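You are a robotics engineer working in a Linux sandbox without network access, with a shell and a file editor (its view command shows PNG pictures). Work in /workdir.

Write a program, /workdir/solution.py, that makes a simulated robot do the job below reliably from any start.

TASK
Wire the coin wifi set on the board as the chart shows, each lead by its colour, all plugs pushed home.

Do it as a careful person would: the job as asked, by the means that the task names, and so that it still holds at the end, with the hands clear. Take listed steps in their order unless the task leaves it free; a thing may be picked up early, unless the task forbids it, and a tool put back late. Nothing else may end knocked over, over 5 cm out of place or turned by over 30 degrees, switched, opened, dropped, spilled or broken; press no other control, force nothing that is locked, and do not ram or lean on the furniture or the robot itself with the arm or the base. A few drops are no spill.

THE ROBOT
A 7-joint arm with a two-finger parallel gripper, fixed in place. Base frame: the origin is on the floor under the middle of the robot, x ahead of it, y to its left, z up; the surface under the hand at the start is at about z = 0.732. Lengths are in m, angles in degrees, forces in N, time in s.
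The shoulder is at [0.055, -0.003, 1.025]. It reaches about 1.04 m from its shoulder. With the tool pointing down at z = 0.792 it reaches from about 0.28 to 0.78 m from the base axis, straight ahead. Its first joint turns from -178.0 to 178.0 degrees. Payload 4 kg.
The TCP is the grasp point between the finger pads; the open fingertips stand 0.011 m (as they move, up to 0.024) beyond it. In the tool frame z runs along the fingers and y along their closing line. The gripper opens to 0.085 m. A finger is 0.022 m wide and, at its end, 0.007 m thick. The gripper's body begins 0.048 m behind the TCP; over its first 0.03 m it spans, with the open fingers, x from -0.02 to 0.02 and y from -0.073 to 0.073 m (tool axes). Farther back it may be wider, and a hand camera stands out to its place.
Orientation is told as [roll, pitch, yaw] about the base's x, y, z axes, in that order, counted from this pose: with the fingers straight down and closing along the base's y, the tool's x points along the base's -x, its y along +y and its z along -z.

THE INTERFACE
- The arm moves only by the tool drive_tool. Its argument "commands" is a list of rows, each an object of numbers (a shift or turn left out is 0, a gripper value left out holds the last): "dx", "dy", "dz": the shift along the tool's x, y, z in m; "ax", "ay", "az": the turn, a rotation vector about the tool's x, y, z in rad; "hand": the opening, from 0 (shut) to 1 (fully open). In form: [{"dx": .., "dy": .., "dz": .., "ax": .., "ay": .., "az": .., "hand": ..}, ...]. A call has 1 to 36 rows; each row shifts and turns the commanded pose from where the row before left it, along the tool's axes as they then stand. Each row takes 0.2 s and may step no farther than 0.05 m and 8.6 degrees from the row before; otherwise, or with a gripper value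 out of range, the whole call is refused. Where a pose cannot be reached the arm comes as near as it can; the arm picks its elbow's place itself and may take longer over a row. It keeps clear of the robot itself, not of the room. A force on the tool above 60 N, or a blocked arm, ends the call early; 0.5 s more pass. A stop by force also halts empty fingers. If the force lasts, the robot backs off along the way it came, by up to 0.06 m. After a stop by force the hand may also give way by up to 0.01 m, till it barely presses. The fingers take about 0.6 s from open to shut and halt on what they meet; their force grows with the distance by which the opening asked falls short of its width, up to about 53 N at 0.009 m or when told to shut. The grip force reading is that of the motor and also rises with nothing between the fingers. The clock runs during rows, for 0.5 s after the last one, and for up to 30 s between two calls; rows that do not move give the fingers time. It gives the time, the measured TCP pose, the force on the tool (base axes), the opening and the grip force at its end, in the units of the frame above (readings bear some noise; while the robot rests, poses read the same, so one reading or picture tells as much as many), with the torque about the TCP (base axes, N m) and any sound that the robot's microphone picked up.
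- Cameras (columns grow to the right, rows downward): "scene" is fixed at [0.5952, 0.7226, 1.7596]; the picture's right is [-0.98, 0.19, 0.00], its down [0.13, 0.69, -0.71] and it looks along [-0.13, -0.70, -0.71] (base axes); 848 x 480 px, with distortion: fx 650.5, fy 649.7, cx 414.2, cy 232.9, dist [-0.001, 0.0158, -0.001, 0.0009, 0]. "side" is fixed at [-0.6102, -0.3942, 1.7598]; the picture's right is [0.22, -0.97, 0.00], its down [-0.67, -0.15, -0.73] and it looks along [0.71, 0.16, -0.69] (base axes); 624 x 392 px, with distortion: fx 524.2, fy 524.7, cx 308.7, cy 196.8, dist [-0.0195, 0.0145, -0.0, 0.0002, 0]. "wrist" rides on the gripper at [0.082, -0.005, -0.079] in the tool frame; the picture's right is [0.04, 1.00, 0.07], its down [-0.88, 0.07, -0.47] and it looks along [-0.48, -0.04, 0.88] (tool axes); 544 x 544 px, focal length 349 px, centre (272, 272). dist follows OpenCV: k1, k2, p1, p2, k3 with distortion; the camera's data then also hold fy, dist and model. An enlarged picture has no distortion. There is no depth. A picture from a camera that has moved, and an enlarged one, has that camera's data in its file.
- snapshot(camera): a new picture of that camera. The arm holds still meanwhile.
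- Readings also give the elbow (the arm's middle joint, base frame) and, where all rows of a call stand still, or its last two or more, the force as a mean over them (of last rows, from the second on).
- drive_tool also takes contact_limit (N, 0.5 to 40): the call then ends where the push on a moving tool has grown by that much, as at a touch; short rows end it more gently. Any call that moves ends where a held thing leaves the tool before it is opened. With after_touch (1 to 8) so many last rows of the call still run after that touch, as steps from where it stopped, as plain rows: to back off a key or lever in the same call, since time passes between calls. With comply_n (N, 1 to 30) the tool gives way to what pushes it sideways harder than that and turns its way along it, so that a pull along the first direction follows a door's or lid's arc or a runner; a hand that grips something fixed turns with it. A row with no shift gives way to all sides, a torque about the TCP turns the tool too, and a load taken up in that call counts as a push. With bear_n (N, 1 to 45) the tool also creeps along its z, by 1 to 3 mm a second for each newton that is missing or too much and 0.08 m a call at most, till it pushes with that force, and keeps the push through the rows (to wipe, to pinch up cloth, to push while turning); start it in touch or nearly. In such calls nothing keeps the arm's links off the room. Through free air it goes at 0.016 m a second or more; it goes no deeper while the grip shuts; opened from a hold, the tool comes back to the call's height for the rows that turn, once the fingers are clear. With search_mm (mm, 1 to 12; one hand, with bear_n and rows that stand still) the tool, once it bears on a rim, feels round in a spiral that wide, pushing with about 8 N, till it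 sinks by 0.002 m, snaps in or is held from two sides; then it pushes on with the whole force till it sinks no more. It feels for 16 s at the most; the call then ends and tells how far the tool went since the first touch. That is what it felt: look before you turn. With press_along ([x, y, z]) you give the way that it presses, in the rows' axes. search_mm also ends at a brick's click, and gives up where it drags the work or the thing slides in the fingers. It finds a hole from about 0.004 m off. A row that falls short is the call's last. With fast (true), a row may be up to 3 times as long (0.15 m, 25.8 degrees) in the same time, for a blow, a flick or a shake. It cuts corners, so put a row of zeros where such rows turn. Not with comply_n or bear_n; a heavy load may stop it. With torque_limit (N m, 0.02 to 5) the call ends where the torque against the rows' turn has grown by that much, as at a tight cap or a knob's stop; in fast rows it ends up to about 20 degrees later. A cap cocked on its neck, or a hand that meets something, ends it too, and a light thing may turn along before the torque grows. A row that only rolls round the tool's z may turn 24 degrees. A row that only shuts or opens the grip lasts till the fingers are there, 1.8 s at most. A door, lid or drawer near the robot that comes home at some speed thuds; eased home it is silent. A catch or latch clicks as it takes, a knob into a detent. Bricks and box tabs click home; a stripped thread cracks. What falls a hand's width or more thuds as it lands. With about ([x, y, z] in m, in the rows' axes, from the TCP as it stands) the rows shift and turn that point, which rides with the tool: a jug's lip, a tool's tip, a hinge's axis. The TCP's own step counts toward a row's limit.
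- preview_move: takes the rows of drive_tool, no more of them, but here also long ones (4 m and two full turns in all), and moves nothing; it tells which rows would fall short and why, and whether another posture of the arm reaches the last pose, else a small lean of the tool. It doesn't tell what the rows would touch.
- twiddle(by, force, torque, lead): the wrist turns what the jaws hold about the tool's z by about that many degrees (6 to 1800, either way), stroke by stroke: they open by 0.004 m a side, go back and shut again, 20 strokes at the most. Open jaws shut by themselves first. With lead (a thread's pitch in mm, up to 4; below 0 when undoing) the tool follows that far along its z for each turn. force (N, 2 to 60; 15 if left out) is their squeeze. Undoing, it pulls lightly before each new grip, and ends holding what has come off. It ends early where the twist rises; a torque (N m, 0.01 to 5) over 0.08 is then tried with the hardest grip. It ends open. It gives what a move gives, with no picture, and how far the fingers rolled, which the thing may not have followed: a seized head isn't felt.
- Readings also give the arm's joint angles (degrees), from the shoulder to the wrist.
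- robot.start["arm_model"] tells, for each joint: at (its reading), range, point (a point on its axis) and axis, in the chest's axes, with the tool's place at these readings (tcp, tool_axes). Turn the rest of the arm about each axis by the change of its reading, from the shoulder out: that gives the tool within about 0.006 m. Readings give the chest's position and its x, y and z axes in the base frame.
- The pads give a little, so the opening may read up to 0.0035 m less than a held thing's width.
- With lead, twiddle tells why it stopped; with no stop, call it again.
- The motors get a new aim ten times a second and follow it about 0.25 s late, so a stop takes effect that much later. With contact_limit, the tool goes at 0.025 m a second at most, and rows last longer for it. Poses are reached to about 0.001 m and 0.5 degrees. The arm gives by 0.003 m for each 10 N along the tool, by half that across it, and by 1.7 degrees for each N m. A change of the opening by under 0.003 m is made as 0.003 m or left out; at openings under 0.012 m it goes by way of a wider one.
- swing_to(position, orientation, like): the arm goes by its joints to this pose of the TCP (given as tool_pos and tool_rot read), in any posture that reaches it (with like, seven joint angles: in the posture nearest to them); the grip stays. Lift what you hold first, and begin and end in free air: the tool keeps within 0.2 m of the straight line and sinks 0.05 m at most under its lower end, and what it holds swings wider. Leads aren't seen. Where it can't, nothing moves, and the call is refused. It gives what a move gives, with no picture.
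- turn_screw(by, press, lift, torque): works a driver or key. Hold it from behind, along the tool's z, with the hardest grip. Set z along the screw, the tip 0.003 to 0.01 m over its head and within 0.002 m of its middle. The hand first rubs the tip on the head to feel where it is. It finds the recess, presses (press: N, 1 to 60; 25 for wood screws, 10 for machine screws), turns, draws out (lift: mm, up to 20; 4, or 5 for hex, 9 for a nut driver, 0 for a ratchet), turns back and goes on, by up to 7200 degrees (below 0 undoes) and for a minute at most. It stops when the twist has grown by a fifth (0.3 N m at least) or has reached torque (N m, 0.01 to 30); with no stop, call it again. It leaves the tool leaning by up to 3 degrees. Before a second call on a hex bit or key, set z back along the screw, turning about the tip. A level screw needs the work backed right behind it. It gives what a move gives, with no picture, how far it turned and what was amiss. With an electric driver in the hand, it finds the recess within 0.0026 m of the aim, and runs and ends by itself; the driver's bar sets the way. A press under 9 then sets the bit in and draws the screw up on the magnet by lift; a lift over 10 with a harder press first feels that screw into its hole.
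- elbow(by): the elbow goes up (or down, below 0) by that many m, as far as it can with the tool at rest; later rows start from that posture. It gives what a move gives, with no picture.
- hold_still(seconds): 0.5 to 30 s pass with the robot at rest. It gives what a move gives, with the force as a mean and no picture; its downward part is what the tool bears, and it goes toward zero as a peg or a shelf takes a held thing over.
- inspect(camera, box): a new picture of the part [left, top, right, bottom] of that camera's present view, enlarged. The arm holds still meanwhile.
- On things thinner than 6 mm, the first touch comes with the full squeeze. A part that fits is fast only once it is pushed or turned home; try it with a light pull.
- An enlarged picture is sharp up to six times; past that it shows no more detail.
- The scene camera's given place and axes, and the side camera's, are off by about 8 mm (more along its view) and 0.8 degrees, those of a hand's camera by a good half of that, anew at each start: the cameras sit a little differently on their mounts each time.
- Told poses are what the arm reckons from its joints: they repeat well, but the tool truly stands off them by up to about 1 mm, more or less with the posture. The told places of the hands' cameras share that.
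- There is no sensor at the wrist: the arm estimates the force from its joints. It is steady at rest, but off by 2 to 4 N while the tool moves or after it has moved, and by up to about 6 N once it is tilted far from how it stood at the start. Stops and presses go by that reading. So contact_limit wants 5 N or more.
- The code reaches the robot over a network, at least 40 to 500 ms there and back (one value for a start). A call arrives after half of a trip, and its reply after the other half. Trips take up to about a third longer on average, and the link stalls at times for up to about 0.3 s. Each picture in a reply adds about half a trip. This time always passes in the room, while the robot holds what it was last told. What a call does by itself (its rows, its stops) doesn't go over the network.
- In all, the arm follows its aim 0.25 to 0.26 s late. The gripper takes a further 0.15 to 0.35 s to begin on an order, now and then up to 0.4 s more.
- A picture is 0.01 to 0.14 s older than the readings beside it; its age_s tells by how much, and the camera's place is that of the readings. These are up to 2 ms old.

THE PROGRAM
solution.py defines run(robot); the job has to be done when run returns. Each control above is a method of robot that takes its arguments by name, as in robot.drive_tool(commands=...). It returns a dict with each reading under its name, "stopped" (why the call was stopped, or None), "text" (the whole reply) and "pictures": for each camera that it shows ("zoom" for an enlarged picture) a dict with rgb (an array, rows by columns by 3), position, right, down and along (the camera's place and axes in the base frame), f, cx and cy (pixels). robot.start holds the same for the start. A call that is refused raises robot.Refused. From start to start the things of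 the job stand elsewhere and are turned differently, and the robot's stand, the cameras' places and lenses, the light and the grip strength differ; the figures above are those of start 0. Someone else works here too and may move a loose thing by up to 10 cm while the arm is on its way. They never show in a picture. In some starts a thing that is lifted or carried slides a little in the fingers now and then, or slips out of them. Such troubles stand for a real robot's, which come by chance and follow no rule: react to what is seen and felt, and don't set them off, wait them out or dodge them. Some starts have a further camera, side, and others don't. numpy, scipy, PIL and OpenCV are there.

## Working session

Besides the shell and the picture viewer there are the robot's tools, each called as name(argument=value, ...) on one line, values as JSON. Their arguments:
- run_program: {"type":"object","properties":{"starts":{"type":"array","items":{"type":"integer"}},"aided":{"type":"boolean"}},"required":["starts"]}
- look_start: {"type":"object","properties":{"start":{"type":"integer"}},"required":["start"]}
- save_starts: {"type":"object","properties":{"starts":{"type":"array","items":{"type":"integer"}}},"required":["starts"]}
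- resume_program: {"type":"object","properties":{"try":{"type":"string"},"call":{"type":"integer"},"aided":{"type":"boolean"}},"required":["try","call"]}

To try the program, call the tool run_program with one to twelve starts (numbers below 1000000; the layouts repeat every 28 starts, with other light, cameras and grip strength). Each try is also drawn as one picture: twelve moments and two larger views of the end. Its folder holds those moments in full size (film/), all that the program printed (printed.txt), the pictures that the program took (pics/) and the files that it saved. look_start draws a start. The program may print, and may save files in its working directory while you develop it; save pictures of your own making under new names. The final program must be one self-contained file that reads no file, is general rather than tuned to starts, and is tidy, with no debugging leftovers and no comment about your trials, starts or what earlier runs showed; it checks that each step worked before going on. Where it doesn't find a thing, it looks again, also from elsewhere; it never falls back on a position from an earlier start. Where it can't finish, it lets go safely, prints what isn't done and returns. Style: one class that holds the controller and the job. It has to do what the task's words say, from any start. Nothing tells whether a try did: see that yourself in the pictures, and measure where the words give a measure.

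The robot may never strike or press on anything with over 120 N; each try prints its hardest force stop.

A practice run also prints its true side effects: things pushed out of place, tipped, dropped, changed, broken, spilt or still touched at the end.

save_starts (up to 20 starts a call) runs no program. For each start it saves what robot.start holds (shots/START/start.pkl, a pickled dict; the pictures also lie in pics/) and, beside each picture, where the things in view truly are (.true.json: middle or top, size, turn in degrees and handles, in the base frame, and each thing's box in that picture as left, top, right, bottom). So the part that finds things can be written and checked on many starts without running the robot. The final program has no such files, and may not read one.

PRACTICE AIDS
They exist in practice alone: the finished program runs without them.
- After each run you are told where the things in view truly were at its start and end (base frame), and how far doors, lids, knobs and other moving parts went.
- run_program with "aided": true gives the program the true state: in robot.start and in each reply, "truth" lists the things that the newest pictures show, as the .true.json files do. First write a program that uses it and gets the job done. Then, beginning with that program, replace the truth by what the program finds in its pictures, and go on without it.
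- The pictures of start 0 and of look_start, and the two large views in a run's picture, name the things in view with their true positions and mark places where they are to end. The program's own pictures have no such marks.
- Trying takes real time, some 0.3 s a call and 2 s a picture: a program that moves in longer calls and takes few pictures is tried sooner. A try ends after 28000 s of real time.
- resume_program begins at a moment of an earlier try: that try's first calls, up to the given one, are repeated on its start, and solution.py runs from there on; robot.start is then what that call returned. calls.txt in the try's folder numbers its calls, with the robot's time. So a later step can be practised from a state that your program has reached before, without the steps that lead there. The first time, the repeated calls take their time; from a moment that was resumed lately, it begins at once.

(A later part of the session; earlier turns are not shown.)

```bash
cd /workdir && cat parts/p6_job.py
```

```text
    # ------------------------------------------------------------------ handling a plug

    def rise(self):
        """Lifts the empty hand out of the leads, and slips off a cable that has caught on a finger."""
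        x, y, z = self.local(self.p)
        for lean, out in ((None, 0), (0, 0.13), (55, 0), (-25, 0.13), (60, -0.03)):
            if lean is not None:
                self.debug("hooked", lean)
                low = self.place(x, y - out / 4, max(z, 0.12))
                R = self.eased(low, turn(self.axes[:, 0], lean) @ self.upright(self.R), 0.015)[1]
                self.move(low, contact_limit=20)
                self.follow([(low, R), (low - out * self.axes[:, 1], R)], contact_limit=SNAG)
            if self.p[2] > self.origin[2] + 0.25 or self.move(np.r_[self.p[:2], self.origin[2] + 0.26], contact_limit=SNAG):
                return

    def descend(self, p, R, room):
        """Lowers the open fingers to a pose; close to the ground they feel for it."""
        if room < 0.003:
            self.move(p + 0.006 * unit(p - self.p), step=0.002, contact_limit=6)
            if self.p[2] > p[2] + 0.0035:
                raise Setback("something lies under the fingers")
            p = p * [1, 1, 0] + max(self.p[2] + 0.0006, p[2] - 0.001) * Z
        self.move(p, R, step=0.003)

    def pick(self, option):
        """Takes the plug; gives the plan to go on with, and in it the plug's place in the tool's frame."""
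        hold, plug = option.hold, option.plug
        self.tried.append((hold.p, hold.R))
        self.grip(hold.opening)
        if not self.travel(self.above(hold.p + 0.05 * hold.back), hold.R, option.rolls[0]):
            raise Setback("the hand can't be turned to the plug")
        if not (self.move(hold.p + 0.05 * hold.back, hold.R) and self.align(hold.p + 0.025 * hold.back, hold.R)):
            raise Setback("the plug is out of reach")
        view = self.picture(plug.middle, 0.07)
        seen = self.snap_outline([view], [self.tint(view, plug.colour)], plug, (2.5, 1.5, 0.8, 0.8),
                                 np.r_[1.5 - 1.4 * abs(plug.axes[2]), 0.003, 0.003, 0.003])
        self.debug("pre", view, seen, plug)
        if seen.fit < 0.3 or np.linalg.norm(seen.middle - plug.middle) > 0.004:
            raise Setback("the plug has moved")
        shift = hold.R[:, 1] * ((seen.middle - plug.middle) @ hold.R[:, 1])
        self.align(hold.p + shift + 0.006 * hold.back, hold.R)
        self.descend(hold.p + shift, hold.R, hold.room)
        middle = (plug.middle - self.p) @ hold.R * [1, 0, 1]
        self.grip(0.0)
        self.debug("grip", hold, None)
        option = self.review(option)
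        if not option:
            self.grip(hold.opening)
            raise Setback("the plug is not properly in the fingers")
        option.held = Record(colour=plug.colour, kind=plug.kind, middle=middle, axes=hold.R.T @ plug.axes @ turn(X, hold.settling))
        return option

    def review(self, option):
        """The plan that suits the way the plug has settled in the fingers, as their opening tells it."""
        hold, plug, line = option.hold, option.plug, option.hold.R[:, 1]
        misfits = {angle: abs(self.width - self.girth(plug, turn(plug.axis, -angle) @ line)) for angle in self.settlings(plug, line)}
        settling = min(misfits, key=lambda angle: misfits[angle] + 0.0005 * (angle != hold.settling))
        if misfits[settling] > 0.0012:
            return None
        change, hold.settling, hold.gap = settling - hold.settling, settling, self.width
        if abs(change) < 1:
            return option
        self.debug("rolled", change)
        return self.choose([other for other in self.options(plug, option.socket, option.leads, [Record(**vars(hold))])
                            if other.rolls[0] == option.rolls[0]])

    def in_hand(self, held):
        """The held plug as the wrist camera now sees it, in the tool's frame."""
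        plug = Record(colour=held.colour, kind=held.kind, middle=self.p + self.R @ held.middle, axes=self.R @ held.axes)
        view = self.picture(plug.middle, 0.07)
        view.width += 0.003
        plug = self.snap_outline([view], [self.tint(view, plug.colour)], plug, (4, 3, 2, 1.2, 0.8, 0.8),
                                 np.r_[1, 1, 1, 0.002 + 0.05 * abs(held.axes[1])])
        self.debug("hand", view, plug, held)
        return Record(colour=held.colour, kind=held.kind, middle=(plug.middle - self.p) @ self.R * [1, 0, 1],
                      axes=self.R.T @ plug.axes) if plug.fit > 0.3 else held

    def wiggle(self, tip, kind):
        """Works a sticking plug to and fro: a flat one about its axis, a round one also sideways."""
        point, ahead = self.p + self.R @ tip, unit(self.R[:, 2] * [1, 1, 0])
        angle, sway = (4, MM) if kind in ROUND else (9, 0)
        turned = [(side, turn(Z, side * angle) @ self.R) for side in (1, 1, -1, -1, 0, 0)]
        self.drive(self.rows([(point + side * sway * ahead - R @ tip, R) for side, R in turned]))

    def press(self, tip, kind, rim):
        """Pushes the plug down, the harder the farther it is past the rim; tells whether it snapped home, and its depth."""
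        heard, start = len(self.sounds), self.p
        creep = (0.25 * unit((start - self.shoulder) * [1, 1, 0]) + 0.1 * unit(self.R[:, 2] * [1, 1, 0])) / FIRM
        self.move(start - 0.0015 * Z)
        rest, loads, depths = self.force, [0.0], [rim - (self.p + self.R @ tip)[2]]
        sides = [np.zeros(4)]  # debug

        def shove(way, gain):
            """One step down, steered against the sideways give of the arm under so much more load."""
            steer = 0.6 * (start - self.p) + (self.force - rest) / STIFF - creep * gain
            self.move(self.p + steer * [1, 1, 0] - way * Z)
            loads.append(self.force[2] - rest[2])
            depths.append(rim - (self.p + self.R @ tip)[2])
            sides.append(np.r_[((self.p - start) @ self.axes)[:2] * 1000, ((self.force - rest) @ self.axes)[:2]])  # debug

        shove(0.003, 0)
        sticking = [25, 38] if kind in ROUND else [17, 30]
        while "snap" not in self.sounds[heard:] and loads[-1] < np.clip(10 + 8 * depths[-1] / MM, 8, 44) and len(loads) < 24:
            if sticking and loads[-1] > sticking[0] and depths[-1] - depths[-2] < 0.5 * MM:
                self.wiggle(tip, kind)
                self.debug("wiggle", sticking[0])
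                sticking.pop(0)
            shove(0.003, max(0, loads[-1] - loads[-2]))
        snapped = "snap" in self.sounds[heard:]
        if snapped:
            shove(0.002, 0.002 * FIRM)
        depth = depths[-1]
        while loads[-1] > 3 and len(loads) < 34:
            shove(-min(loads[-1], 9) / FIRM, -min(loads[-1], 9))
        self.debug("press", depths, loads, sides)
        return "snap" in self.sounds[heard:], depth

    def insert(self, held, option):
        """Pushes the held plug home. On the rim it tries round the socket's middle; stuck deep, it takes a fresh grip."""
        mouth = self.sockets[option.socket]
        tip = held.middle + (BODY / 2 + PLUGS[held.kind][5] * MM) * self.scale * held.axes[:, 0]
        R = spin(np.cross(option.R @ held.axes[:, 0], -Z)) @ option.R
        ahead, rim, regrips = unit(R[:, 2] * [1, 1, 0]), mouth[2], 0
        for along, across in PECKS:
            if not self.align(mouth + MM * ((along - 0.5) * ahead + across * np.cross(Z, ahead) + 3 * Z) - R @ tip, R):
                return False
            snapped, depth = self.press(tip, held.kind, rim)
            while not snapped and depth > 0.0065 and regrips < 2 and self.width > option.hold.gap - 0.002:
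                regrips += 1
                self.grip(option.hold.gap + 0.004)
                self.align(mouth - min(depth, 0.008) * Z - R @ tip, R)
                self.grip(0.0)
                self.debug("regrip", self.width)
                snapped, depth = self.press(tip, held.kind, rim)
            if snapped:
                return True
            rim = np.clip(rim - depth, rim, mouth[2] + 0.002)
            self.move(self.p + max(0.0, mouth[2] + 0.005 - (self.p + self.R @ tip)[2]) * Z, step=0.005)
            if regrips or self.width < option.hold.gap - 0.004:
                return False
        return False

    def carry(self, poses):
        """Follows the poses with a lead in the fingers; goes on lower if the lead pulls, and gives up if it keeps pulling."""
        for _ in range(2):
            if self.follow(poses, contact_limit=TUG):
                return True
            self.debug("tug")
            level = max(self.p[2] - 0.02, self.origin[2] + 0.14)
            poses = [(np.minimum(p, [np.inf, np.inf, level]), R) for p, R in poses[self.progress(poses):]]
        return False

    def progress(self, poses):
        return int(np.argmin([np.linalg.norm(p - self.p) + 0.05 * np.linalg.norm(R - self.R) for p, R in poses]))

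    def put_back(self, option):
        """Carries the plug back along its way and lays it down."""
        if self.width > option.hold.gap - 0.004 and self.carry(option.route[self.progress(option.route)::-1]):
            self.move(option.hold.p + 0.004 * Z, step=0.005, contact_limit=6)
        self.grip(option.hold.opening + 0.004)

    def draw_out(self, colour, plug, socket, leads):
        """Takes a lead from above and lays its loose end on a free part of the table."""
        for pinch in self.pinches(colour, plug, leads)[:1]:
            if not plug or pinch.part.span > 0.035:
                self.refresh(leads, self.close_views(pinch.part.middle, pinch.part.axis), pinch.part.middle)
        for pinch, goal in itertools.product(self.pinches(colour, plug, leads)[:8], self.free_places(colour, socket, leads, plug)[:3]):
            way = self.shift_way(pinch, goal, self.anchor(colour), plug is not None)
            if not self.can_follow(pinch.p, pinch.R, pinch.roll, way):
                continue
            self.tried.append((pinch.p, pinch.R))
            self.grip(pinch.opening)
            if self.travel(self.above(pinch.p), pinch.R, pinch.roll) and self.align(pinch.p + 0.02 * Z, pinch.R):
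                if not self.move(pinch.p - 0.003 * Z, step=0.003, contact_limit=6):
                    self.move(self.p + 0.5 * MM * Z)
                self.grip(0.0)
                self.debug("pinch", pinch, goal)
                if self.width > 0.0008:
                    self.shunned.append(goal.middle)
                    self.carry(way)
                self.grip(pinch.opening + 0.004)
            return

    def loose_plugs(self, colour, kinds):
        """Surveys ever more of the table for the lead's loose plugs; yields them with the points of all leads."""
        anchor = self.anchor(colour)
        areas = [(*self.extents.pop(colour), -0.14)] if colour in self.extents else []
        if anchor is None:
            areas += [(-0.33, 0.33, -0.14), (-0.33, 0.33, -0.03)]
        else:
            x, reach = self.local(anchor)[0], LENGTHS[colour] - 0.17
            areas += [(max(-0.33, x - reach), min(0.33, x + reach), y) for y in (-0.14, -0.02)]
        for low, high, y in areas:
            views, leads = self.survey(low, high, y)
            for other in CHART:
                if other not in self.extents and high - low > 0.6 and self.anchor(other) is None:
                    ends = self.spot_plugs(views, other, [SOCKETS[CHART[other][0]][2]], leads[other])[:2]
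                    if len(ends) == 2:
                        self.extents[other] = sorted(self.local(plug.middle)[0] for plug in ends)
            plugs = [plug for plug in self.spot_plugs(views, colour, kinds, leads[colour])
                     if anchor is None or 0.035 < np.linalg.norm(plug.middle - anchor - 0.02 * Z) < LENGTHS[colour] + 0.03]
            self.debug("survey", views, leads, plugs[:3])
            yield plugs[:3], {name: self.thin(points) for name, points in leads.items()}

    def sockets_for(self, plug):
        """The free sockets that a plug may go to, with the cost of leaving the order of work."""
        free = [socket for socket in CHART[plug.colour] if socket not in self.seated]
        return {socket: 2.0 * k for k, socket in enumerate(free) if SOCKETS[socket][2] == plug.kind}

    def promise(self, guess, leads):
        """What it will probably cost to go on with a roughly placed plug."""
        cost = 10 * max(0, 0.85 - guess.score) + sum(np.linalg.norm(guess.middle - spot) < 0.01 for spot in self.shunned)
        if self.anchor(guess.colour) is None:
            socket, extra = next(iter(self.sockets_for(guess).items()))
            cost += extra + self.burden(guess, leads) + self.effort(self.laid_flat(guess), socket, leads)
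        return cost

    def plan(self, colour, patience):
        """Finds a loose plug of the lead and a way to bring it to a socket; shifts the lead if there is none."""
        free = [socket for socket in CHART[colour] if socket not in self.seated]
        kinds, awkward, surveys = sorted({SOCKETS[socket][2] for socket in free}), [], []
        for guesses, leads in self.loose_plugs(colour, kinds):
            surveys.append(leads)
            for guess in sorted(guesses, key=lambda guess: self.promise(guess, leads)):
                if len(awkward) == len(free) or any(np.linalg.norm(guess.middle - plug.middle) < 0.02 for plug in awkward):
                    continue
                self.shunned.append(guess.middle)
                views = self.close_views(guess.middle, guess.axis)
                plug = self.fit_plug(views, guess, kinds)
                self.debug("measure", views, plug)
                if plug.fit < 0.4:
                    continue
                self.refresh(leads, views, plug.middle)
                for socket, extra in self.sockets_for(plug).items():
                    options = self.options(plug, socket, leads)
                    option = self.choose([option for option in options if option.cost + extra < patience])
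                    self.debug("plan", plug, socket, leads, options, option)
                    if option:
                        return option
                awkward.append(plug)
            if awkward:
                self.draw_out(colour, awkward[0], next(iter(self.sockets_for(awkward[0]))), leads)
                raise Setback("its plug did not lie so that it could be taken")
        self.draw_out(colour, None, free[0], max(surveys, key=lambda leads: len(leads[colour])))
        raise Setback("its loose plug was not to be seen")

    def connect(self, colour, patience):
        """Brings one more plug of this lead home."""
        option = self.pick(self.plan(colour, patience))
        arrived = self.carry(option.route)
        if self.width < option.hold.gap - 0.004:
            self.grip(0.025)
            raise Setback("the plug slipped out of the fingers")
        if not (arrived and self.insert(self.in_hand(option.held), option)):
            self.put_back(option)
            raise Setback("the plug did not go in" if arrived else "the lead was caught on the way")
        self.seated.add(option.socket)
        self.tried, self.shunned = [], []
        self.grip(option.hold.gap + 0.009)
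        self.move(self.p - 0.06 * self.R[:, 2], contact_limit=SNAG)
        tail = self.tail_places(colour, option.socket, option.swerve)[0]
        self.extents[colour] = (0.7 * tail.x + 0.3 * self.local(self.sockets[option.socket])[0],) * 2

    # ------------------------------------------------------------------ the job

    def check_sockets(self):
        """Looks at every plug that was pushed home, and strikes off those that no longer are."""
        views = {name: [] for name in DEVICES}
        for pair in zip(list(DEVICES)[::2], list(DEVICES)[1::2]):
            x, used = np.mean([DEVICES[name][0] for name in pair]) * MM, {socket.split()[0] for socket in self.seated} & set(pair)
            for side, back in ((-0.15, 0.06), (0, 0.2), (0.15, 0.06)) if used else ():
                self.look(self.place(x, -0.01, 0.055), self.place(x + side, -back, 0.36))
                for name in used:
                    views[name].append(self.picture(self.place(DEVICES[name][0] * MM, -0.01, 0.06), 0.14))
        self.debug("check", views)
        for colour, sockets in CHART.items():
            for socket in self.seated & set(sockets):
                if not (self.stands_in(views[socket.split()[0]], colour, socket)
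                        or self.stands_in(self.close_views(self.sockets[socket] + 0.015 * Z, self.axes[:, 1]), colour, socket)):
                    print(f"The {colour} plug has come out of {socket}.")
                    self.seated.remove(socket)
                    self.extents.pop(colour, None)
        self.sounds = ""

    def missing(self):
        return [(colour, socket) for colour, sockets in CHART.items() for socket in sockets if socket not in self.seated]

    def attempt(self, step, *arguments):
        """Runs a step; tells whether it went through, and prints why not."""
        try:
            step(*arguments)
        except (Setback, self.robot.Refused) as reason:
            print(f"Setback: {reason}.")
            self.why = reason  # debug
            return False
        return True

    def wire(self):
        """Goes through the chart. A lead that keeps failing waits till the others have had their turn."""
        setbacks = dict.fromkeys(SOCKETS, 0)
        while self.missing() and sum(setbacks.values()) < 60:
            colour, socket = min(self.missing(), key=lambda item: sum(setbacks[name] for name in CHART[item[0]]) // 8)
            done = self.attempt(self.connect, colour, min(3 + setbacks[socket], 7))
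            setbacks[socket] += not done
            self.rise()
            self.debug(*(("seated", colour) if done else ("setback", colour, self.why)))
            if "pop" in self.sounds or not self.missing():
                any(self.attempt(self.check_sockets) for _ in range(2))

    def work(self):
        if not self.find_board():
            print("Not done: the board was not found.")
            return
        self.wire()
        for colour, socket in self.missing():
            print(f"Not done: the {colour} lead is not in {socket}.")


def run(robot):
    Wiring(robot).work()
```

```bash
cd /workdir && cat dev/t_dev.py dev/t_res.py dev/x3.py dev/off.py dev/ed.py b.sh sm lg; cat dev/o_wh.py dev/o_sv.py dev/o_why.py dev/o_plan.py; ls; nproc
```

```text
import pickle, time, traceback, zlib
cv2.setNumThreads(1)
np.set_printoptions(suppress=True, linewidth=220, precision=1)
PAL = dict(white=(255,255,255),orange=(0,140,255),red=(0,0,255),green=(0,255,0),purple=(255,0,200),yellow=(0,255,255),blue=(255,80,0))
WALL=3600
class Counter:
    def __init__(s, robot): s.r=robot; s.n=0; s.t0=time.time(); s.start=robot.start; s.Refused=robot.Refused; s.log=None; s.truth=[]
    def __getattr__(s, name):
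        def f(**kw):
            s.n+=1
            if time.time()-s.t0>WALL: raise KeyboardInterrupt('wall')
            try: o=getattr(s.r,name)(**kw)
            except s.Refused as e:
                s.log('REFUSED',name,str(e)[:150]); raise
            if name!='preview_move':
                if o.get('stopped') and 'contact_limit' not in kw: s.log('STOP',name,o['stopped'][:150],o.get('joint angles'))
                for k in o:
                    if 'reach' in k: s.log('REACH',o[k],o.get('joint angles'))
                    if 'heard' in k: s.log('heard',name,o[k])
                if o.get('truth'): s.truth=o['truth']
                if name=='elbow': s.log('elbow',s.j,o.get('joint angles'))
                s.j=o.get('joint angles')
            elif 'fall short' in o['text']: print(s.n,o['text'][:400].replace('\n',' '),file=open('prev.txt','a'))
            return o
        return f
class Dev(Wiring):
    def __init__(s, robot):
        s.t0=time.time(); s.lf=open('log.txt','w'); r=Counter(robot); r.log=s.log; super().__init__(r)
    def log(s,*a):
        print(f"{s.robot.n} t{s.reply['time']:.0f}",*a,file=s.lf,flush=True)
    def dump(s,tag,*a):
        st={k:v for k,v in vars(s).items() if k not in('robot','lf','reply','t0')}
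        open(f'{s.robot.n:04d}_{tag}.pkz','wb').write(zlib.compress(pickle.dumps((st,a)),1))
    def flat(s,v):
        if not hasattr(v,'tiles'): return v.rgb[:,:,::-1].copy()
        n=len(v.layers['red']); im=np.zeros((n,n,3),np.uint8)
        for t in v.tiles:
            w=cv2.warpAffine(t.rgb[:,:,::-1],np.c_[np.eye(2)*v.f/t.f,v.centre-t.centre*v.f/t.f],(n,n)); im=np.where(im.any(-1,keepdims=True),im,w)
        return im
    def draw(s,v,p,im=None,col=(0,0,0)):
        im=s.flat(v) if im is None else im
        for x in s.project(v,s.silhouette(v,p)[0]): cv2.circle(im,tuple((x*4).astype(int).tolist()),5,col,-1,cv2.LINE_AA,2)
        h=cv2.convexHull(s.project(v,p.middle+s.scale*s.shapes[p.kind][3]@p.axes.T).astype(np.int32)); cv2.polylines(im,[h],True,col,1)
        return im
    def save(s,tag,ims): cv2.imwrite(f'{s.robot.n:04d}_{tag}.jpg',np.hstack(ims))
    def pl(s,p): return f"{p.colour} {p.kind} {s.local(p.middle)*1000} yaw {heading(p.axis@s.axes):.0f} pitch {np.degrees(np.arcsin(p.axis[2])):.0f}"+(f" roll {np.degrees(np.arcsin(p.axes[2,1])):.0f} fit {p.fit:.2f}" if hasattr(p,'fit') else f" score {p.score:.2f}")
    def tr(s,p):
        ce=p.middle+p.axis*(PLUGS[p.kind][5]-9)/2000*s.scale
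        for t in s.robot.truth:
            if t['name']==p.colour+' plug' and np.linalg.norm(t['centre']-ce)<0.03:
                return f" TRUE err {(ce-t['centre'])@p.axes*1000} yaw {(heading(p.axis)-t['yaw']-90+180)%360-180:.1f} tilt {np.degrees(np.arcsin(p.axis[2]))+90-t['tilt']:.1f} ({t['tilt']})"
        return ''
    def debug(s,tag,*a):
        try: s.dbg(tag,*a)
        except Exception: s.log('DEBUG FAIL',tag,traceback.format_exc())
    def dbg(s,tag,*a):
        if tag=='survey':
            V,L,P=a; s.log(tag,len(V),' | '.join(s.pl(p) for p in P)); s.dump(tag,*a); ims=[]
            for v in V[1::2]:
                im=s.flat(v)
                for p in P:
                    u,w=s.project(v,np.array([p.middle+.02*p.axis,p.middle+0.045*p.axis])).astype(int).tolist(); cv2.arrowedLine(im,u,w,(255,255,0),2)
                ims.append(im[:660])
            s.save(tag,ims)
        elif tag=='measure':
            V,p=a; s.log(tag,s.pl(p),s.tr(p)); s.save(tag,[s.draw(v,p) for v in V]); s.dump(tag,*a)
        elif tag=='plan':
            p,so,L,O,o=a; s.dump(tag,p,so,L,o)
            s.log(tag,so,len(O),f'NONE best {O[0].cost if O else 9:.1f}' if o is None else f"cost {o.cost:.2f} slant {np.degrees(np.arccos(o.hold.R[:,2]@p.axis)):.0f} clutter {o.hold.clutter:.1f} open {o.hold.opening*1000:.0f} room {o.hold.room*1000:.1f} rolls {np.array(o.rolls)} swerve {o.swerve:.0f} n {len(o.route)} cam {'B' if o.hold.R[:,0]@p.axis<0 else 'A'} yz {o.hold.R[2,1]:.2f}")
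        elif tag=='pre':
            v,seen,p=a; s.log(tag,f'{seen.fit:.2f}',(seen.middle-p.middle)@p.axes*1000); s.save(tag,[s.draw(v,seen)])
        elif tag=='grip':
            h,held=a; s.log(tag,f'w {s.width*1000:.1f} gap {h.gap*1000:.1f} dp',(s.p-h.p)*1000,s.force)
        elif tag=='hand':
            v,p,h=a; s.log(tag,f'{p.fit:.2f} w {s.width*1000:.1f}',((p.middle-s.p)@s.R-h.middle)@h.axes*1000,np.degrees(Rotation.from_matrix(h.axes.T@s.R.T@p.axes).as_rotvec()),s.tr(p),s.joints.round(),s.force); s.save(tag,[s.draw(v,p)]); s.dump(tag,*a)
        elif tag=='search':
            d,f,m=a; s.log(tag,f'depth {d*1000:.1f}',f@s.axes,m@s.axes*1000,{k:v for k,v in s.reply.items() if k not in s.robot.start and k not in('heard','truth','force mean')},s.reply['stopped'])
        elif tag=='pinch':
            p,g=a; s.log(tag,f'cost {p.cost:.1f} w {s.width*1000:.1f}',s.local(p.part.middle)*1000,'span',round(p.part.span,3),'goal',s.local(g.middle)*1000,round(heading(g.axis@s.axes)),round(g.cost,1))
        elif tag=='check': s.dump(tag,*a)
        elif tag=='stands':
            so,q,h=a; s.st=getattr(s,'st','')+f"{so[:3]}{so[-3:]} {q.fit:.2f} {(q.middle-h.middle)[2]*1000:.1f}|"
        elif tag in('tug','hooked'): s.log(tag.upper(),*a,s.local(s.p)*1000,s.force@s.axes,s.reply['stopped'][:90] if s.reply['stopped'] else ''); s.scene(tag)
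        elif tag=='press':
            d,l,m=a; k=int(np.argmax(np.array(d)*1000+np.array(l)/20)); m=np.array(m); s.log(tag,' '.join(f'{x*1000:.1f}:{y:.0f}' for x,y in zip(d[1:k+1],l[1:])),'top',m[k],'end',m[-1],f'{l[-1]:.0f}')
        elif tag in('seated','setback'):
            s.log(tag.upper(),*a); s.dump('state'); s.scene(tag)
        else: s.log(tag,*a)
    def scene(s,tag):
        v=s.view(s.robot.start['pictures']['scene']) if 'scene' in s.robot.start['pictures'] else s.sc
        s.sc=v
        q=s.project(v,np.array([s.place(x,y,z) for x in(-.37,.4) for y in(-.25,.06) for z in (0,.12)])); h,w=v.rgb.shape[:2]
        box=[int(x) for x in np.r_[np.maximum(q.min(0),0),np.minimum(q.max(0),[w,h])]]
        s.save(tag,[s.robot.inspect(camera='scene',box=box)['pictures']['zoom']['rgb'][:,:,::-1]])
    def check_sockets(s):
        s.st=''; b=set(s.seated); super().check_sockets(); s.log('CHECK lost',b-s.seated,s.st)
    def find_board(s):
        ok=super().find_board(); s.log('board',ok,s.origin*1000,heading(s.axes[:,0]),s.scale,s.mount*1000); s.dump('state'); return ok
def run(robot):
    d=Dev(robot)
    try:
        with contextlib.redirect_stdout(open('out.txt','w')): d.work()
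    except BaseException:
        d.log(traceback.format_exc()); print(traceback.format_exc()[-300:])
    import resource; d.log('END',len(d.seated),f'wall {time.time()-d.t0:.0f} cpu {time.process_time():.0f} MB',resource.getrusage(0).ru_maxrss//1024); print('seated',len(d.seated))

import glob, os
def restore(robot):
    """finds the dump of the resumed moment by the robot's time"""
    for run,n in MOMENTS:
        ts=[l.split()[1] for l in open(f'/workdir/runs/{run}/log.txt') if l.split()[:1]==[str(n)]]
        if ts and abs(float(ts[0][1:])-robot.start['time'])<3: break
    else: raise SystemExit('no moment')
    def last(tag):
        f=[f for f in sorted(glob.glob(f'/workdir/runs/{run}/*_{tag}.pkz')) if int(os.path.basename(f)[:4])<=n][-1]
        return pickle.loads(zlib.decompress(open(f,'rb').read()))
    d=Dev.__new__(Dev); d.__dict__.update(last('*')[0]); d.t0=time.time(); d.lf=open('log.txt','w'); d.robot=Counter(robot); d.robot.log=d.log
    d.reply=robot.start; d.read(d.robot.hold_still(seconds=0.5)); d.log('resumed',run,n)
    return d,last
MOMENTS=[('010_start12',307),('010_start20',569),('010_start1',451),('010_start15',1082)]
def run(robot):
    s,last=restore(robot)
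    o=last('plan')[1][3]; v,plug,held=last('hand')[1]
    print(s.insert(s.in_hand(held),o)); print(''.join(l[:260]+'\n' for l in open('log.txt').read().replace('  ',' ').split('\n')))
import sys,os,glob,pickle,time,types
sys.path.insert(0,'/workdir/dev')
import numpy as np,cv2
from mont import mont
np.set_printoptions(suppress=True,linewidth=200,precision=3)
src=''.join(open(f).read() for f in sorted(glob.glob('/workdir/parts/p*.py')))
open('/workdir/dev/main.py','w').write(src)
from main import *
def make(start):
    r=types.SimpleNamespace(start=start); return Wiring(r)
PAL=dict(white=(255,255,255),orange=(0,140,255),red=(0,0,255),green=(0,255,0),purple=(255,0,200),yellow=(0,255,255),blue=(255,80,0))
def loadd(i):
    D=pickle.load(open(f'/workdir/dev/d{i}.pkl','rb')); w=make(D['start']); w.__dict__.update(D['state']); return w,D
def maskim(v):
    im=(cv2.resize(flat(v),v.layers['red'].shape).mean(-1,keepdims=True).repeat(3,-1)*0.35).astype(np.uint8)
    for c,m in v.layers.items(): im[m>150]=PAL[c]
    return im
def drawplug(w,v,p,im=None):
    im=v.rgb[:,:,::-1].copy() if im is None else im
    for x in w.project(v,w.silhouette(v,p)[0]): cv2.circle(im,tuple((x*4).astype(int)),5,(0,0,0),-1,cv2.LINE_AA,2)
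    h=cv2.convexHull(w.project(v,p.middle+w.scale*w.shapes[p.kind][3]@p.axes.T).astype(np.int32)); cv2.polylines(im,[h],True,(0,0,255),1)
    return im
def flat(v):
    if not hasattr(v,'tiles'): return v.rgb[:,:,::-1].copy()
    n=len(v.layers['red']); im=np.zeros((n,n,3),np.uint8)
    for t in v.tiles:
        w=cv2.warpAffine(t.rgb[:,:,::-1],np.c_[np.eye(2)*v.f/t.f,v.centre-t.centre*v.f/t.f],(n,n)); im=np.where(im.any(-1,keepdims=True),im,w)
    return im
import zlib
_st=pickle.load(open('/workdir/shots/0/start.pkl','rb'))
def ld(f):
    st,a=pickle.loads(zlib.decompress(open(f if f[0]=='/' else '/workdir/runs/'+f,'rb').read())); w=make(_st); w.__dict__.update(st); w.debug=lambda *a:None; return w,a
def files(run,tag): return sorted(glob.glob(f'/workdir/runs/{run}/*_{tag}.pkz'))
def cloud(w,p,L,r=0.05,n=300):
    ims=[]
    a=unit(p.axis*[1,1,0]); A=np.stack([a,np.cross(Z,a),Z],1)
    for k in (1,2):
        im=np.full((n if k==1 else n//2,n,3),60,np.uint8); c0=np.array([n/2,len(im)/2+(k-1)*40])
        for c,P in L.items():
            q=(P-p.middle)@A; q=q[(abs(q)<r).all(1)]
            for x in (c0+q[:,[0,k]]*[1,-1]*n/2/r).astype(int): cv2.circle(im,tuple(x.tolist()),1,PAL[c],-1)
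        for part in w.shapes[p.kind]:
            q=(w.scale*part@p.axes.T)@A; cv2.polylines(im,[cv2.convexHull((c0+q[:,[0,k]]*[1,-1]*n/2/r).astype(np.int32))],True,(0,0,0),1)
        ims.append(im)
    return np.vstack(ims)
import json
def pic(w,run,n):
    f=glob.glob(f'/workdir/runs/{run}/pics/{n:03d}_*.png')[0]; j=json.load(open(f[:-3]+'json')); j={k:np.array(v) if isinstance(v,list) else v for k,v in j.items()}
    j['rgb']=cv2.imread(f)[:,:,::-1].copy(); return w.view(j,w.mount)
def ortho(w,V,x=(-0.42,0.5),y=(-0.32,0.08),px=0.0012,z=0.003):
    xs=np.arange(*x,px); ys=np.arange(y[1],y[0],-px)
    P=w.origin+xs[None,:,None]*w.axes[:,0]+ys[:,None,None]*w.axes[:,1]+z*Z
    out=np.zeros(P.shape,np.uint8); best=np.full(P.shape[:2],9.)
    for v in V:
        for t in getattr(v,'tiles',[v]):
            c,ins=w.sample(t.rgb,w.project(t,P)); h=w.sample(w.outline(t,w.hand_boxes(t.width)[:9],t.p,t.R).astype(np.uint8),w.project(t,P))[0]
            d=np.linalg.norm((P-t.eye)[...,:2],axis=-1); m=ins&(h==0)&(d<best); out[m]=c[m][:,::-1]; best[m]=d[m]
    return out
_lab={}
def labels(w,run):
    if run not in _lab:
        ns=sorted(int(os.path.basename(f).split('_')[0]) for f in glob.glob(f'/workdir/runs/{run}/pics/0[0-6]?_zoom.png'))[:18]
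        V=[pic(w,run,n) for n in ns]; names=list(DEVICES)
        close={names[2*k+j]:V[6*k+j:6*k+6:2] for k in range(3) for j in range(2)}
        _lab[run]=np.vstack([w.lettering(n,close[n]) for n in names[1:4]])
    w.labels=_lab[run]
def repaint(w,V): return [w.join([w.paint(t) for t in v.tiles]) if hasattr(v,'tiles') else w.paint(v) for v in V]
def sub(f,a,b,n=1):
    f='/workdir/'+f; s=open(f).read(); assert s.count(a)>=1,(f,a); open(f,'w').write(s.replace(a,b) if n==0 else s.replace(a,b,n))
def between(f,a,b,new):
    f='/workdir/'+f; s=open(f).read(); i=s.index(a); j=s.index(b,i); open(f,'w').write(s[:i]+new+s[j:])
P0,P1,P2,P3,P4,P5,P6=['parts/'+x+'.py' for x in('p0_head','p1_motion','p2_camera','p3_board','p4_leads','p5_plan','p6_job')]
#!/bin/sh
cd /workdir; cat parts/p*.py dev/t_dev.py "$@" > solution.py && python3 -m py_compile solution.py && (python3 -m pyflakes solution.py 2>/dev/null | head)
#!/usr/bin/env python3
import sys,glob,re
AB={'did not lie':'awk','not to be seen':'unseen','has moved':'moved','not properly':'grip','under the fingers':'under','slipped':'slip','did not go in':'noin','caught on':'caught','out of reach':'reach',"can't be turned":'turn','stopped on':'stop'}
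for r in sorted(glob.glob('/workdir/runs/'+sys.argv[1]+'_*')):
    o=[];k=0
    for l in open(r+'/log.txt'):
        w=l.split()
        if len(w)<3: continue
        if w[2]=='press': k+=1
        if w[2]=='SEATED': o.append(w[3][:2].upper()+(str(k) if k>1 else '')); k=0
        elif w[2]=='SETBACK': o.append(f"{w[3][:2]}:{next((v for a,v in AB.items() if a in l),l[-30:].strip())}@{w[0]}"); k=0
        elif w[2] in('TUG','HOOKED','STOP','REFUSED','DEBUG'): o.append(f'{w[2].lower()}@{w[0]}')
        elif w[2]=='heard' and 'pop' in l: o.append(f'POP@{w[0]}')
        elif w[2]=='CHECK': o.append('check'+re.search(r'lost (set\(\)|{.*?})',l).group(1).replace('set()',''))
        elif w[2]=='END': o.append(' '.join(w[:8]))
    print(r.split('_')[-1][5:]+':',' '.join(o))
#!/bin/bash
# lg run from to
awk -v a=$2 -v b=$3 '$1+0>=a && $1+0<=b' /workdir/runs/$1/log.txt | grep -v "STOP drive_tool stopped in row [0-9]*: it sank" | sed -E 's/ t[0-9]+//; s/ +/ /g; s/\[ /[/g; s/\. / /g; s/stopped in row//; s/; the commanded pose is now the measured one//; s/ \(the readings are from after the stop\)//; s/ \(1 is at the shoulder\)//' | cut -c1-${4:-190}
from off import *
ims=[]
for a in sys.argv[1:]:
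    r,n=a.split(':'); f=[f for f in files(r,'survey') if int(f.split('/')[-1][:4])>=int(n)][0]; w,(V,L,P)=ld(f)
    if not hasattr(w,'labels'): labels(w,r)
    V=repaint(w,V); pts=w.trace(V,'white'); Q=w.spot_plugs(V,'white',['usb-a','usb-c'],pts)
    print(a,len(L['white']),len(pts),[(p.kind,(w.local(p.middle)*1000).round().tolist(),round(p.score,2),round(p.axis[2],1)) for p in Q[:3]])
    ims.append(np.hstack([cv2.resize(x[:700],(480,386),interpolation=cv2.INTER_AREA) for x in [flat(V[1])]+[maskim(v) for v in V[:3]]]))
cv2.imwrite('/workdir/pics/a.png',np.vstack(ims))
from off import *
ims=[]
for a in sys.argv[1:]:
    r,n=a.split(':'); f=[f for f in files(r,'survey') if int(f.split('/')[-1][:4])>=int(n)][0]; w,(V,L,P)=ld(f); print(f)
    ims.append(np.hstack([cv2.resize(flat(v),(520,520),interpolation=cv2.INTER_AREA) for v in V[:3]]))
cv2.imwrite('/workdir/pics/a.png',np.vstack(ims))
import sys; sys.path.insert(0,'/workdir/dev')
from off import *
for a in sys.argv[1:]:
    r,n=a.split(':'); s,(p,so,L,o)=ld(f'{r}/{int(n):04d}_plan.pkz')
    print(a,so,'shoulder',s.local(s.shoulder),'socket',s.local(s.sockets[so]))
    rest=s.hand_points(0.025)[1]
    def why(p,R):
        (j,_),reach=s.postures(p,R); P=p+rest@R.T; room=(P[:,2]-s.relief(P)).min()
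        return f'reach {reach:.3f} q6 {j[5]:.0f} room {room*1000:.0f} roll {s.roll(p,R)[1]:.0f}'
    for h in s.holds(p):
        sl=round(np.degrees(np.arccos(h.R[:,2]@p.axis)))
        if h.cost<float(os.environ.get('C',1.0)) and sl in (30,36,45,54): print(f'c {h.cost:.1f} slant {sl} yz {h.R[2,1]:.2f} gap {h.gap*1000:.0f}','B' if h.R[:,0]@p.axis<0 else 'A',why(h.p,h.R),*[f'| sw {w:.0f} '+why(*s.seat(p,h,so,w)) for w in s.swerves(p,h)])
from off import *
def fake(w):
    def r(poses):
        P=np.array([p for p,_ in poses]); R=np.array([R for _,R in poses]); (j,_),d=w.postures(P,R); w.nprev+=1
        return d.min()>0.25 and d.max()<0.733 and j[:,5].max()<120
    w.reachable=r; w.nprev=0
C=[];T=[]
for run in sys.argv[1:]:
  for f in files(run,'plan'):
    w,(p,so,L,o)=ld(f); w.tried=[]; w.shunned=[]; fake(w); t=time.time(); O=w.options(p,so,L); q=w.choose(O); t=time.time()-t
    C.append(q.cost if q else 9); T.append(t)
    if q and (q.cost<2.5 or q.hold.clutter>2) and w.nprev==1: continue
    print(run[4:],os.path.basename(f)[:4],p.colour,(w.local(p.middle)*1000).round(),so,len(O),'prev',w.nprev,q and f"{q.cost:.1f} h{q.hold.cost:.1f} c{q.hold.clutter:.1f} r{q.rolls[0]:.0f},{q.rolls[1]:.0f} {'B' if q.hold.R[:,0]@p.axis<0 else 'A'} sw{q.swerve:.0f} n{len(q.route)}",f'b{w.burden(p,L):.1f}')
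    if (not q or q.cost>3) and p.kind not in ROUND and abs(p.axes[2,1])>abs(p.axes[2,2]):
        t=time.time(); g=w.free_places(p.colour,so,L,p)[0]; P=w.pinches(p.colour,p,L); print('   goal',(w.local(g.middle)*1000).round(),round(g.cost,1),len(P),P and f"{P[0].cost:.1f} {P[0].part.span:.3f} {w.reachable(w.shift_way(P[0],g,w.anchor(p.colour),True))}",round(time.time()-t,1))
print(len(C),np.percentile(C,[25,50,75,90]),np.mean(T))
__pycache__
b.sh
dev
lg
old
parts
pics
runs
shots
sm
solution.py
start0
2
```

```bash
cd /workdir && ./sm 015 && ./lg 015_start20 660 830 230
```

```text
1: WH WH5 OR or:grip@344 or:grip@393 OR RE RE gr:under@625 GR GR PU PU ye:awk@986 YE YE bl:awk@1203 bl:awk@1265 bl:awk@1321 bl:awk@1383 bl:awk@1430 bl:awk@1491 BL BL check 1657 t2366 END 14 wall 2874 cpu 176
12: wh:grip@102 WH WH5 OR OR RE RE GR GR PU PU YE YE BL bl:awk@1027 BL check 1134 t1559 END 14 wall 1817 cpu 89
15: wh:awk@120 WH refused@226 WH OR OR RE RE GR gr:turn@633 GR PU PU YE ye:awk@951 ye:awk@992 ye:grip@1031 YE BL BL check 1276 t2230 END 14 wall 2462 cpu 122
2: WH wh:awk@163 wh:awk@206 wh:grip@245 stop@292 wh:grip@294 wh:grip@341 wh:under@394 wh:awk@453 wh:awk@514 OR OR RE RE GR GR PU PU YE4 YE BL bl:awk@1293 BL wh:awk@1400 wh:awk@1436 wh:awk@1480 wh:awk@1523 wh:awk@1557 wh:awk@1594 wh:awk@1629 wh:awk@1675 wh:awk@1710 wh:awk@1747 wh:awk@1789 wh:awk@1825 wh:awk@1871 wh:awk@1907 wh:awk@1943 wh:awk@1977 tug@2012 tug@2014 wh:awk@2017 wh:awk@2063 wh:awk@2108 wh:awk@2154 wh:awk@2192 wh:awk@2230 2264 t3353 END 13 wall 3600 cpu 388
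20: wh:awk@130 wh:noin@188 WH WH OR2 or:awk@447 OR RE RE GR gr:slip@732 stop@792 GR2 PU PU YE tug@1058 ye:slip@1064 YE BL bl:awk@1226 BL check 1333 t2090 END 14 wall 2369 cpu 118
3: WH wh:unseen@259 wh:unseen@360 wh:unseen@461 wh:unseen@562 wh:unseen@662 wh:unseen@760 wh:unseen@861 WH OR or:under@1026 or:awk@1079 OR RE RE GR GR PU PU YE YE BL bl:awk@1730 BL check 1837 t2363 END 14 wall 2601 cpu 178
6: WH WH3 or:awk@273 OR4 OR3 RE RE GR gr:awk@718 GR4 PU PU YE2 YE BL4 bl:awk@1225 BL check 1328 t1803 END 14 wall 2216 cpu 112
7: WH WH OR OR RE RE gr:noin@519 gr:grip@573 GR gr:awk@669 GR PU PU YE YE BL bl:awk@1080 BL check 1181 t1647 END 14 wall 2108 cpu 114
8: WH WH OR OR RE RE GR GR PU2 PU YE YE bl:awk@845 BL BL check 1028 t1725 END 14 wall 2019 cpu 83
661 pre 0.86 [-0.4 0.6 -0 ]
665 grip w 14.0 gap 14.2 dp [-0.2 1 0.1] [-0.9 -2.1 -0.8]
670 REACH row 7 (row 7: joint 6, 7 at its end; short by 0.006 m and 6.0 degrees) [-24.7, 74.8, 115.7, 78.6, 99.0, -117.5, -175.3]
671 REACH row 1 [-24.7, 74.7, 115.7, 78.6, 99.0, -117.4, -175.3]
671 elbow [-24.7, 74.8, 115.7, 78.6, 99.0, -117.5, -175.3] [-24.7, 74.7, 115.7, 78.6, 99.0, -117.4, -175.3]
673 elbow [-2.3, 87.1, 100.2, 120.5, 59.1, -82.3, -112.3] [-2.2, 74.1, 87.6, 120.4, 61.4, -67.5, -102.7]
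675 elbow [-3.2, 74.6, 86.6, 117.8, 61.3, -66.3, -104.0] [-7.0, 60.3, 70.4, 117.7, 61.2, -49.2, -92.3]
676 hand 0.51 w 14.0 [-0.2 0.8 -0.7] [-0 -0.1 -0 ] [-7 60 70 118 61 -49 -92.] [-0.3 1 -0.5]
687 heard drive_tool snap
690 press 1.1:3 2.1:5 5.3:5 5.8:10 6.9:12 11.3:9 11.3:10 top [-0.5 -1 -1.3 -0.3] end [-0.6 -0.4 -2.7 -3 ] 0
693 SEATED green
706 survey 3 green rj45 [104.3 -91.7 21.4] yaw -77 pitch -30 score 0.92 | green rj45 [87.7 -38.4 60.4] yaw -45 pitch -23 score 0.48
715 measure green rj45 [103 -90 17.] yaw -79 pitch -37 roll 51 fit 0.83 
716 plan injector DATA 33 cost 1.99 slant 48 clutter 0.0 open 27 room 8.6 rolls [2.8 58.3] swerve 46 n 26 cam B yz 0.40
723 pre 0.82 [0.1 0.2 -0 ]
727 grip w 17.6 gap 18.1 dp [0.1 -0 0.4] [1.1 -0.4 0.6]
732 SETBACK green the plug slipped out of the fingers
745 survey 3 green rj45 [109 -21.6 57.7] yaw -99 pitch -43 score 0.96
754 measure green rj45 [109.6 -21 56.4] yaw -96 pitch -48 roll 16 fit 0.70 
755 plan injector DATA 44 cost 1.24 slant 48 clutter 0.0 open 23 room 14.1 rolls [-13.1 10.9] swerve 0 n 21 cam B yz 0.28
763 pre 0.82 [-0 -0 -0.1]
766 grip w 14.0 gap 14.2 dp [-0.2 0 1.3] [0.1 0.1 1.2]
769 hand 0.50 w 14.0 [0 0.3 -0.4] [-0 0.3 -0 ] [-74 49 -14 110 13 -23 7.] [-0.7 0.6 -1.4]
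781 wiggle 17
788 wiggle 30
792 STOP drive_tool  1: the arm was blocked (hand on something outside) [-72.6, 53.0, -12.6, 111.5, 13.3, -32.9, 8.4]
802 press 0.3:1 2.1:4 4.4:6 5.1:9 5.2:12 5.4:15 5.4:19 7.0:16 7.0:19 7.1:23 7.0:25 7.2:28 7.2:31 11.1:31 11.2:35 11.3:36 top [-0.7 1.6 -1 5.9] end [-0.5 2 -1.2 4.8] 1
808 regrip 0.014
812 heard drive_tool snap
815 press 7.7:5 7.7:8 9.3:10 10.7:11 top [0 -0.4 -0.7 -1.2] end [0 -0.1 -0.5 -0.4] 3
818 SEATED green
```

```bash
cd /workdir && ./lg 015_start20 990 1130 200; ./lg 015_start20 100 200 260
```

```text
996 grip w 14.0 gap 14.2 dp [0.3 0.2 0.2] [-1.9 -1 1.4]
1001 hand 0.73 w 14.0 [-0.1 -0 -0.4] [0 -0.3 0 ] TRUE err [0.8 0.5 0.4] yaw 50.8 tilt -0.6 (1) [-98 62 -44 110 -8 -30 52.] [-1.3 0.2 -1.7]
1013 heard drive_tool snap
1013 wiggle 17
1018 press 1.8:1 3.2:3 4.1:6 6.3:8 7.2:10 7.8:12 8.9:15 8.9:18 14.7:15 14.8:17 top [-0.4 0.1 -2.1 2.8] end [-0.2 0.8 -0.8 1.6] 1
1021 SEATED yellow
1034 survey 3 yellow rj45 [272.4 -190.1 7.9] yaw -79 pitch -3 score 1.00 | yellow rj45 [266.6 -153.4 13.2] yaw 100 pitch 9 score 0.54 | yellow rj45 [260.3 -118.4 22 ] yaw -59 pitch -21 score 0.51
1043 measure yellow rj45 [272.7 -189.8 7.1] yaw -80 pitch -9 roll -1 fit 0.82 TRUE err [0.2 0.6 0.6] yaw 0.2 tilt -0.1 (81)
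1044 plan aerial LAN 12 cost 0.36 slant 66 clutter 0.0 open 23 room 4.1 rolls [40.3 29.4] swerve 0 n 25 cam B yz -0.02
1051 pre 0.89 [-0.6 -0.1 -0 ]
1057 grip w 14.0 gap 14.2 dp [0.6 -0.2 0.8] [-0.5 0 1.3]
1058 TUG [286.6 -160.8 80.7] [1.9 -0.4 -0.5]  5: the held thing left the tool
1062 elbow [-125.1, 84.3, -63.7, 91.3, 4.9, -9.4, 74.7] [-114.5, 70.2, -38.1, 91.6, 59.1, -24.4, 1.4]
1064 SETBACK yellow the plug slipped out of the fingers
1077 survey 3 yellow rj45 [285.3 -169.1 10.1] yaw -71 pitch -8 score 0.99 | yellow rj45 [276.3 -133.4 17.9] yaw 100 pitch 18 score 0.51 | yellow rj45 [251.1 -95.5 30.7] yaw -73 pitch -38 score 0.45
1086 measure yellow rj45 [284.8 -169.1 8.5] yaw -71 pitch -13 roll -1 fit 0.76 TRUE err [0.1 0.1 0.9] yaw -0.2 tilt -0.3 (77)
1087 plan aerial LAN 24 cost 0.37 slant 66 clutter 0.0 open 23 room 6.6 rolls [48.7 29.4] swerve 0 n 25 cam B yz -0.01
1096 pre 0.89 [-0.7 0.4 -0 ]
1102 grip w 14.0 gap 14.2 dp [-0.2 -1.3 -0.2] [-0.3 -0.4 2.2]
1105 elbow [-125.3, 84.6, -64.1, 91.7, 3.9, -9.9, 76.3] [-115.6, 71.1, -40.3, 92.0, 57.1, -23.1, 5.0]
1107 REACH row 1 [-96.6, 62.4, -7.1, 92.7, 59.0, -45.6, -19.6]
1107 elbow [-115.6, 71.2, -40.3, 92.0, 57.1, -23.1, 5.1] [-96.6, 62.4, -7.1, 92.7, 59.0, -45.6, -19.6]
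1108 hand 0.67 w 14.0 [0.3 -0.1 0.6] [0 -1.4 -0 ] TRUE err [-2.3 0.3 1.2] yaw -1.5 tilt -1.5 (3) [-97 62 -7 93 59 -46 -20.] [-2.3 0.7 -3.5]
1117 heard drive_tool snap
1121 press -0.2:2 1.5:3 3.9:4 4.7:7 5.3:7 9.5:6 9.6:7 top [-0.2 -0.5 0.3 0.3] end [-0.1 -0.1 -1.1 -1.3] 1
1124 SEATED yellow
106 measure white usb-a [31.9 -84.3 4.1] yaw 151 pitch -1 roll -1 fit 0.55 TRUE err [-1.8 -0.2 -0.2] yaw 0.4 tilt 0.1 (89)
106 plan supply 5V 0 NONE best 9.0
126 pinch cost 0.2 w 2.8 [231.8 -183.6 2.8] span 0.037 goal [206.4 -159.6 3.7] -25 0.6
130 SETBACK white its plug did not lie so that it could be taken
144 survey 3 white usb-c [212.7 -197.2 7.2] yaw -67 pitch -2 score 1.00 | white usb-c [33.3 -85.6 9.4] yaw -167 pitch -3 score 0.95 | white usb-c [337 -116.2 15.5] yaw 173 pitch 51 score 0.70
153 measure white usb-c [212.8 -196.9 5.9] yaw -68 pitch -1 roll -33 fit 0.71 TRUE err [-0.1 0.9 0 ] yaw 0.3 tilt -0.6 (90)
154 plan controller 5V 5 cost 1.59 slant 60 clutter 0.0 open 23 room 0.7 rolls [46.5 -34.8] swerve -33 n 44 cam B yz 0.00
161 pre 0.73 [0.1 -0 0 ]
168 grip w 13.6 gap 13.7 dp [-0 0.1 -0.5] [-0.1 0.2 0.8]
173 elbow [6.8, 76.2, 60.9, 97.1, 22.3, -2.8, -98.5] [-8.2, 62.8, 31.2, 96.5, -75.0, -25.0, 16.2]
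174 hand 0.37 w 13.6 [-0.2 0.4 -0.2] [-0 -0.5 -0.1] TRUE err [0.1 1.4 -0.1] yaw -5.3 tilt -1.1 (2) [-8 63 31 96 -75 -25 16.] [-1.3 -0.2 -2.2]
185 press 0.3:2 0.3:5 0.3:9 0.3:13 top [-0.4 0.1 -1.3 -2 ] end [-0.2 0.5 -0.8 0.6] 1
188 SETBACK white the plug did not go in
```

```bash
cd /workdir && ./lg 015_start7 440 580 230; echo; ./lg 015_start6 150 480 230 | grep -E "hand|press|plan|SEAT|wiggle"
```

```text
444 pre 0.30 [0 0 0.8]
451 grip w 15.2 gap 17.4 dp [-0.9 -0.9 1.1] [0.2 -0.3 0.6]
451 rolled 90.0
459 hand 0.48 w 14.8 [0 -0.6 -0.1] [-0 0.4 0 ] [-19 52 -5 138 6 -66 5.] [0.3 -2.6 -0.2]
464 press -1.0:6 -0.9:10 top [0 -0.1 -0 0.1] end [-0 0.3 0.2 0.1] 3
479 wiggle 17
482 wiggle 30
492 press 0.4:3 0.8:6 1.0:11 1.3:14 1.4:17 2.6:20 5.5:21 8.7:19 11.4:19 14.8:21 14.8:25 14.9:27 14.9:32 14.7:38 14.6:44 14.7:47 top [0.2 -0.6 0 -1 ] end [0.1 0.5 1 0.8] 2
495 regrip 0.0
503 wiggle 17
507 wiggle 30
516 press 13.5:0 16.4:3 16.6:7 16.6:12 16.6:16 16.5:20 16.5:24 16.5:29 16.5:34 17.1:35 17.2:40 17.1:45 top [0.3 1.1 1 4.1] end [0.4 1.8 1 5.7] 1
519 SETBACK green the plug did not go in
548 survey 7 green rj45 [70.8 -80 17.6] yaw -150 pitch -27 score 0.90 | green rj45 [-4.8 -1.2 48.5] yaw -119 pitch 7 score 0.86 | green rj45 [110.3 -23.9 58.3] yaw 65 pitch 10 score 0.50
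557 measure green rj45 [72.5 -79.8 16.3] yaw -150 pitch -33 roll 54 fit 0.83 
558 plan controller LAN 57 cost 2.77 slant 54 clutter 0.4 open 20 room -1.0 rolls [-56.6 95.7] swerve 90 n 50 cam B yz 0.22
564 pre 0.74 [-0.3 -0.2 -0.4]
571 grip w 0.0 gap 11.5 dp [0.6 0.7 -1.5] [-0.2 -1.1 -1.6]
573 SETBACK green the plug is not properly in the fingers

168 hand 0.21 w 12.4 [-0 -0.1 -0 ] [-0 -0.4 -0 ] TRUE err [0.3 -0.9 2.7] yaw -14.4 tilt 0.3 (0) [-22 51 14 130 -7 -55 -12.] [0.7 -0.2 1.5]
179 press 0.2:3 0.3:7 0.3:11 0.2:16 top [0.8 0.4 2.7 -0.7] end [1.2 1.9 0.1 -0.6] 2
188 press -0.1:2 -0.0:7 -0.0:11 top [-0.3 -0.1 0.9 -2.6] end [-0.2 0.2 0.9 -0.7] 3
200 press 0.5:2 0.5:7 0.8:12 0.9:15 5.5:12 6.6:14 top [-1.2 -0.5 -3.3 -1.4] end [-1.1 0.1 -3.8 -1.9] 2
203 SEATED white
233 plan supply 12VB 61 NONE best 3.5
233 plan injector 12V 58 NONE best 3.1
312 plan supply 12VB 63 cost 1.76 slant 51 clutter 0.9 open 16 room -1.6 rolls [-113 11.2] swerve 25 n 50 cam B yz -0.23
333 hand 0.56 w 10.8 [0.1 -0.3 0.3] [0 -0.8 0 ] TRUE err [-0.6 -0.7 1.1] yaw -12.0 tilt -1.1 (2) [-52 45 -16 129 13 -40 11.] [1 -0.7 -0.8]
340 press 0.0:3 0.1:8 0.1:12 top [0.1 -0.4 0.9 -1.7] end [0.3 1.2 0.6 -0.8] 0
350 press 0.3:3 0.2:8 0.3:12 0.4:16 top [0.2 -0.9 -0.2 -3 ] end [-0.6 0.3 0.7 -0.4] 1
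361 press 0.1:5 0.1:7 0.1:11 top [0.1 0.4 0.5 -2 ] end [-0.1 0.4 0.9 0.5] 2
376 wiggle 25
382 press 0.2:3 0.4:8 1.4:12 1.5:15 3.4:16 4.6:20 4.8:25 4.7:29 9.6:23 9.5:25 top [-0.7 -0.9 -5.4 -0.5] end [-1.1 0.2 -4.9 -1.2] 2
385 SEATED orange
408 plan injector 12V 91 cost 0.39 slant 51 clutter 0.3 open 20 room 6.7 rolls [18.3 7.9] swerve 0 n 26 cam B yz 0.07
427 hand 0.41 w 10.8 [-0.2 -0.1 -0.9] [0 0.7 0 ] TRUE err [0.4 -0.8 1.6] yaw 122.6 tilt -0.2 (1) [-67 46 -12 126 8 -41 10.] [0.2 -1.3 1.6]
440 press 1.6:1 1.5:5 1.6:10 1.3:13 1.4:19 1.4:22 top [0.2 -0.6 0.9 -1.6] end [0.3 0.4 1.8 1 ] 2
458 press 0.4:-1 1.5:3 1.6:6 1.6:11 1.6:15 1.8:19 1.8:21 1.9:26 top [-0.1 -0.8 -1.5 -3.8] end [-0.2 0.2 -1.8 -0.2] 2
477 press 1.4:0 1.8:4 2.3:6 2.5:11 2.8:13 2.8:17 5.5:17 5.6:20 6.8:23 9.0:22 10.8:26 10.7:28 top [-1.3 -0 -5.2 -0.7] end [-1.2 0.8 -4 2.2] 3
480 SEATED orange
```

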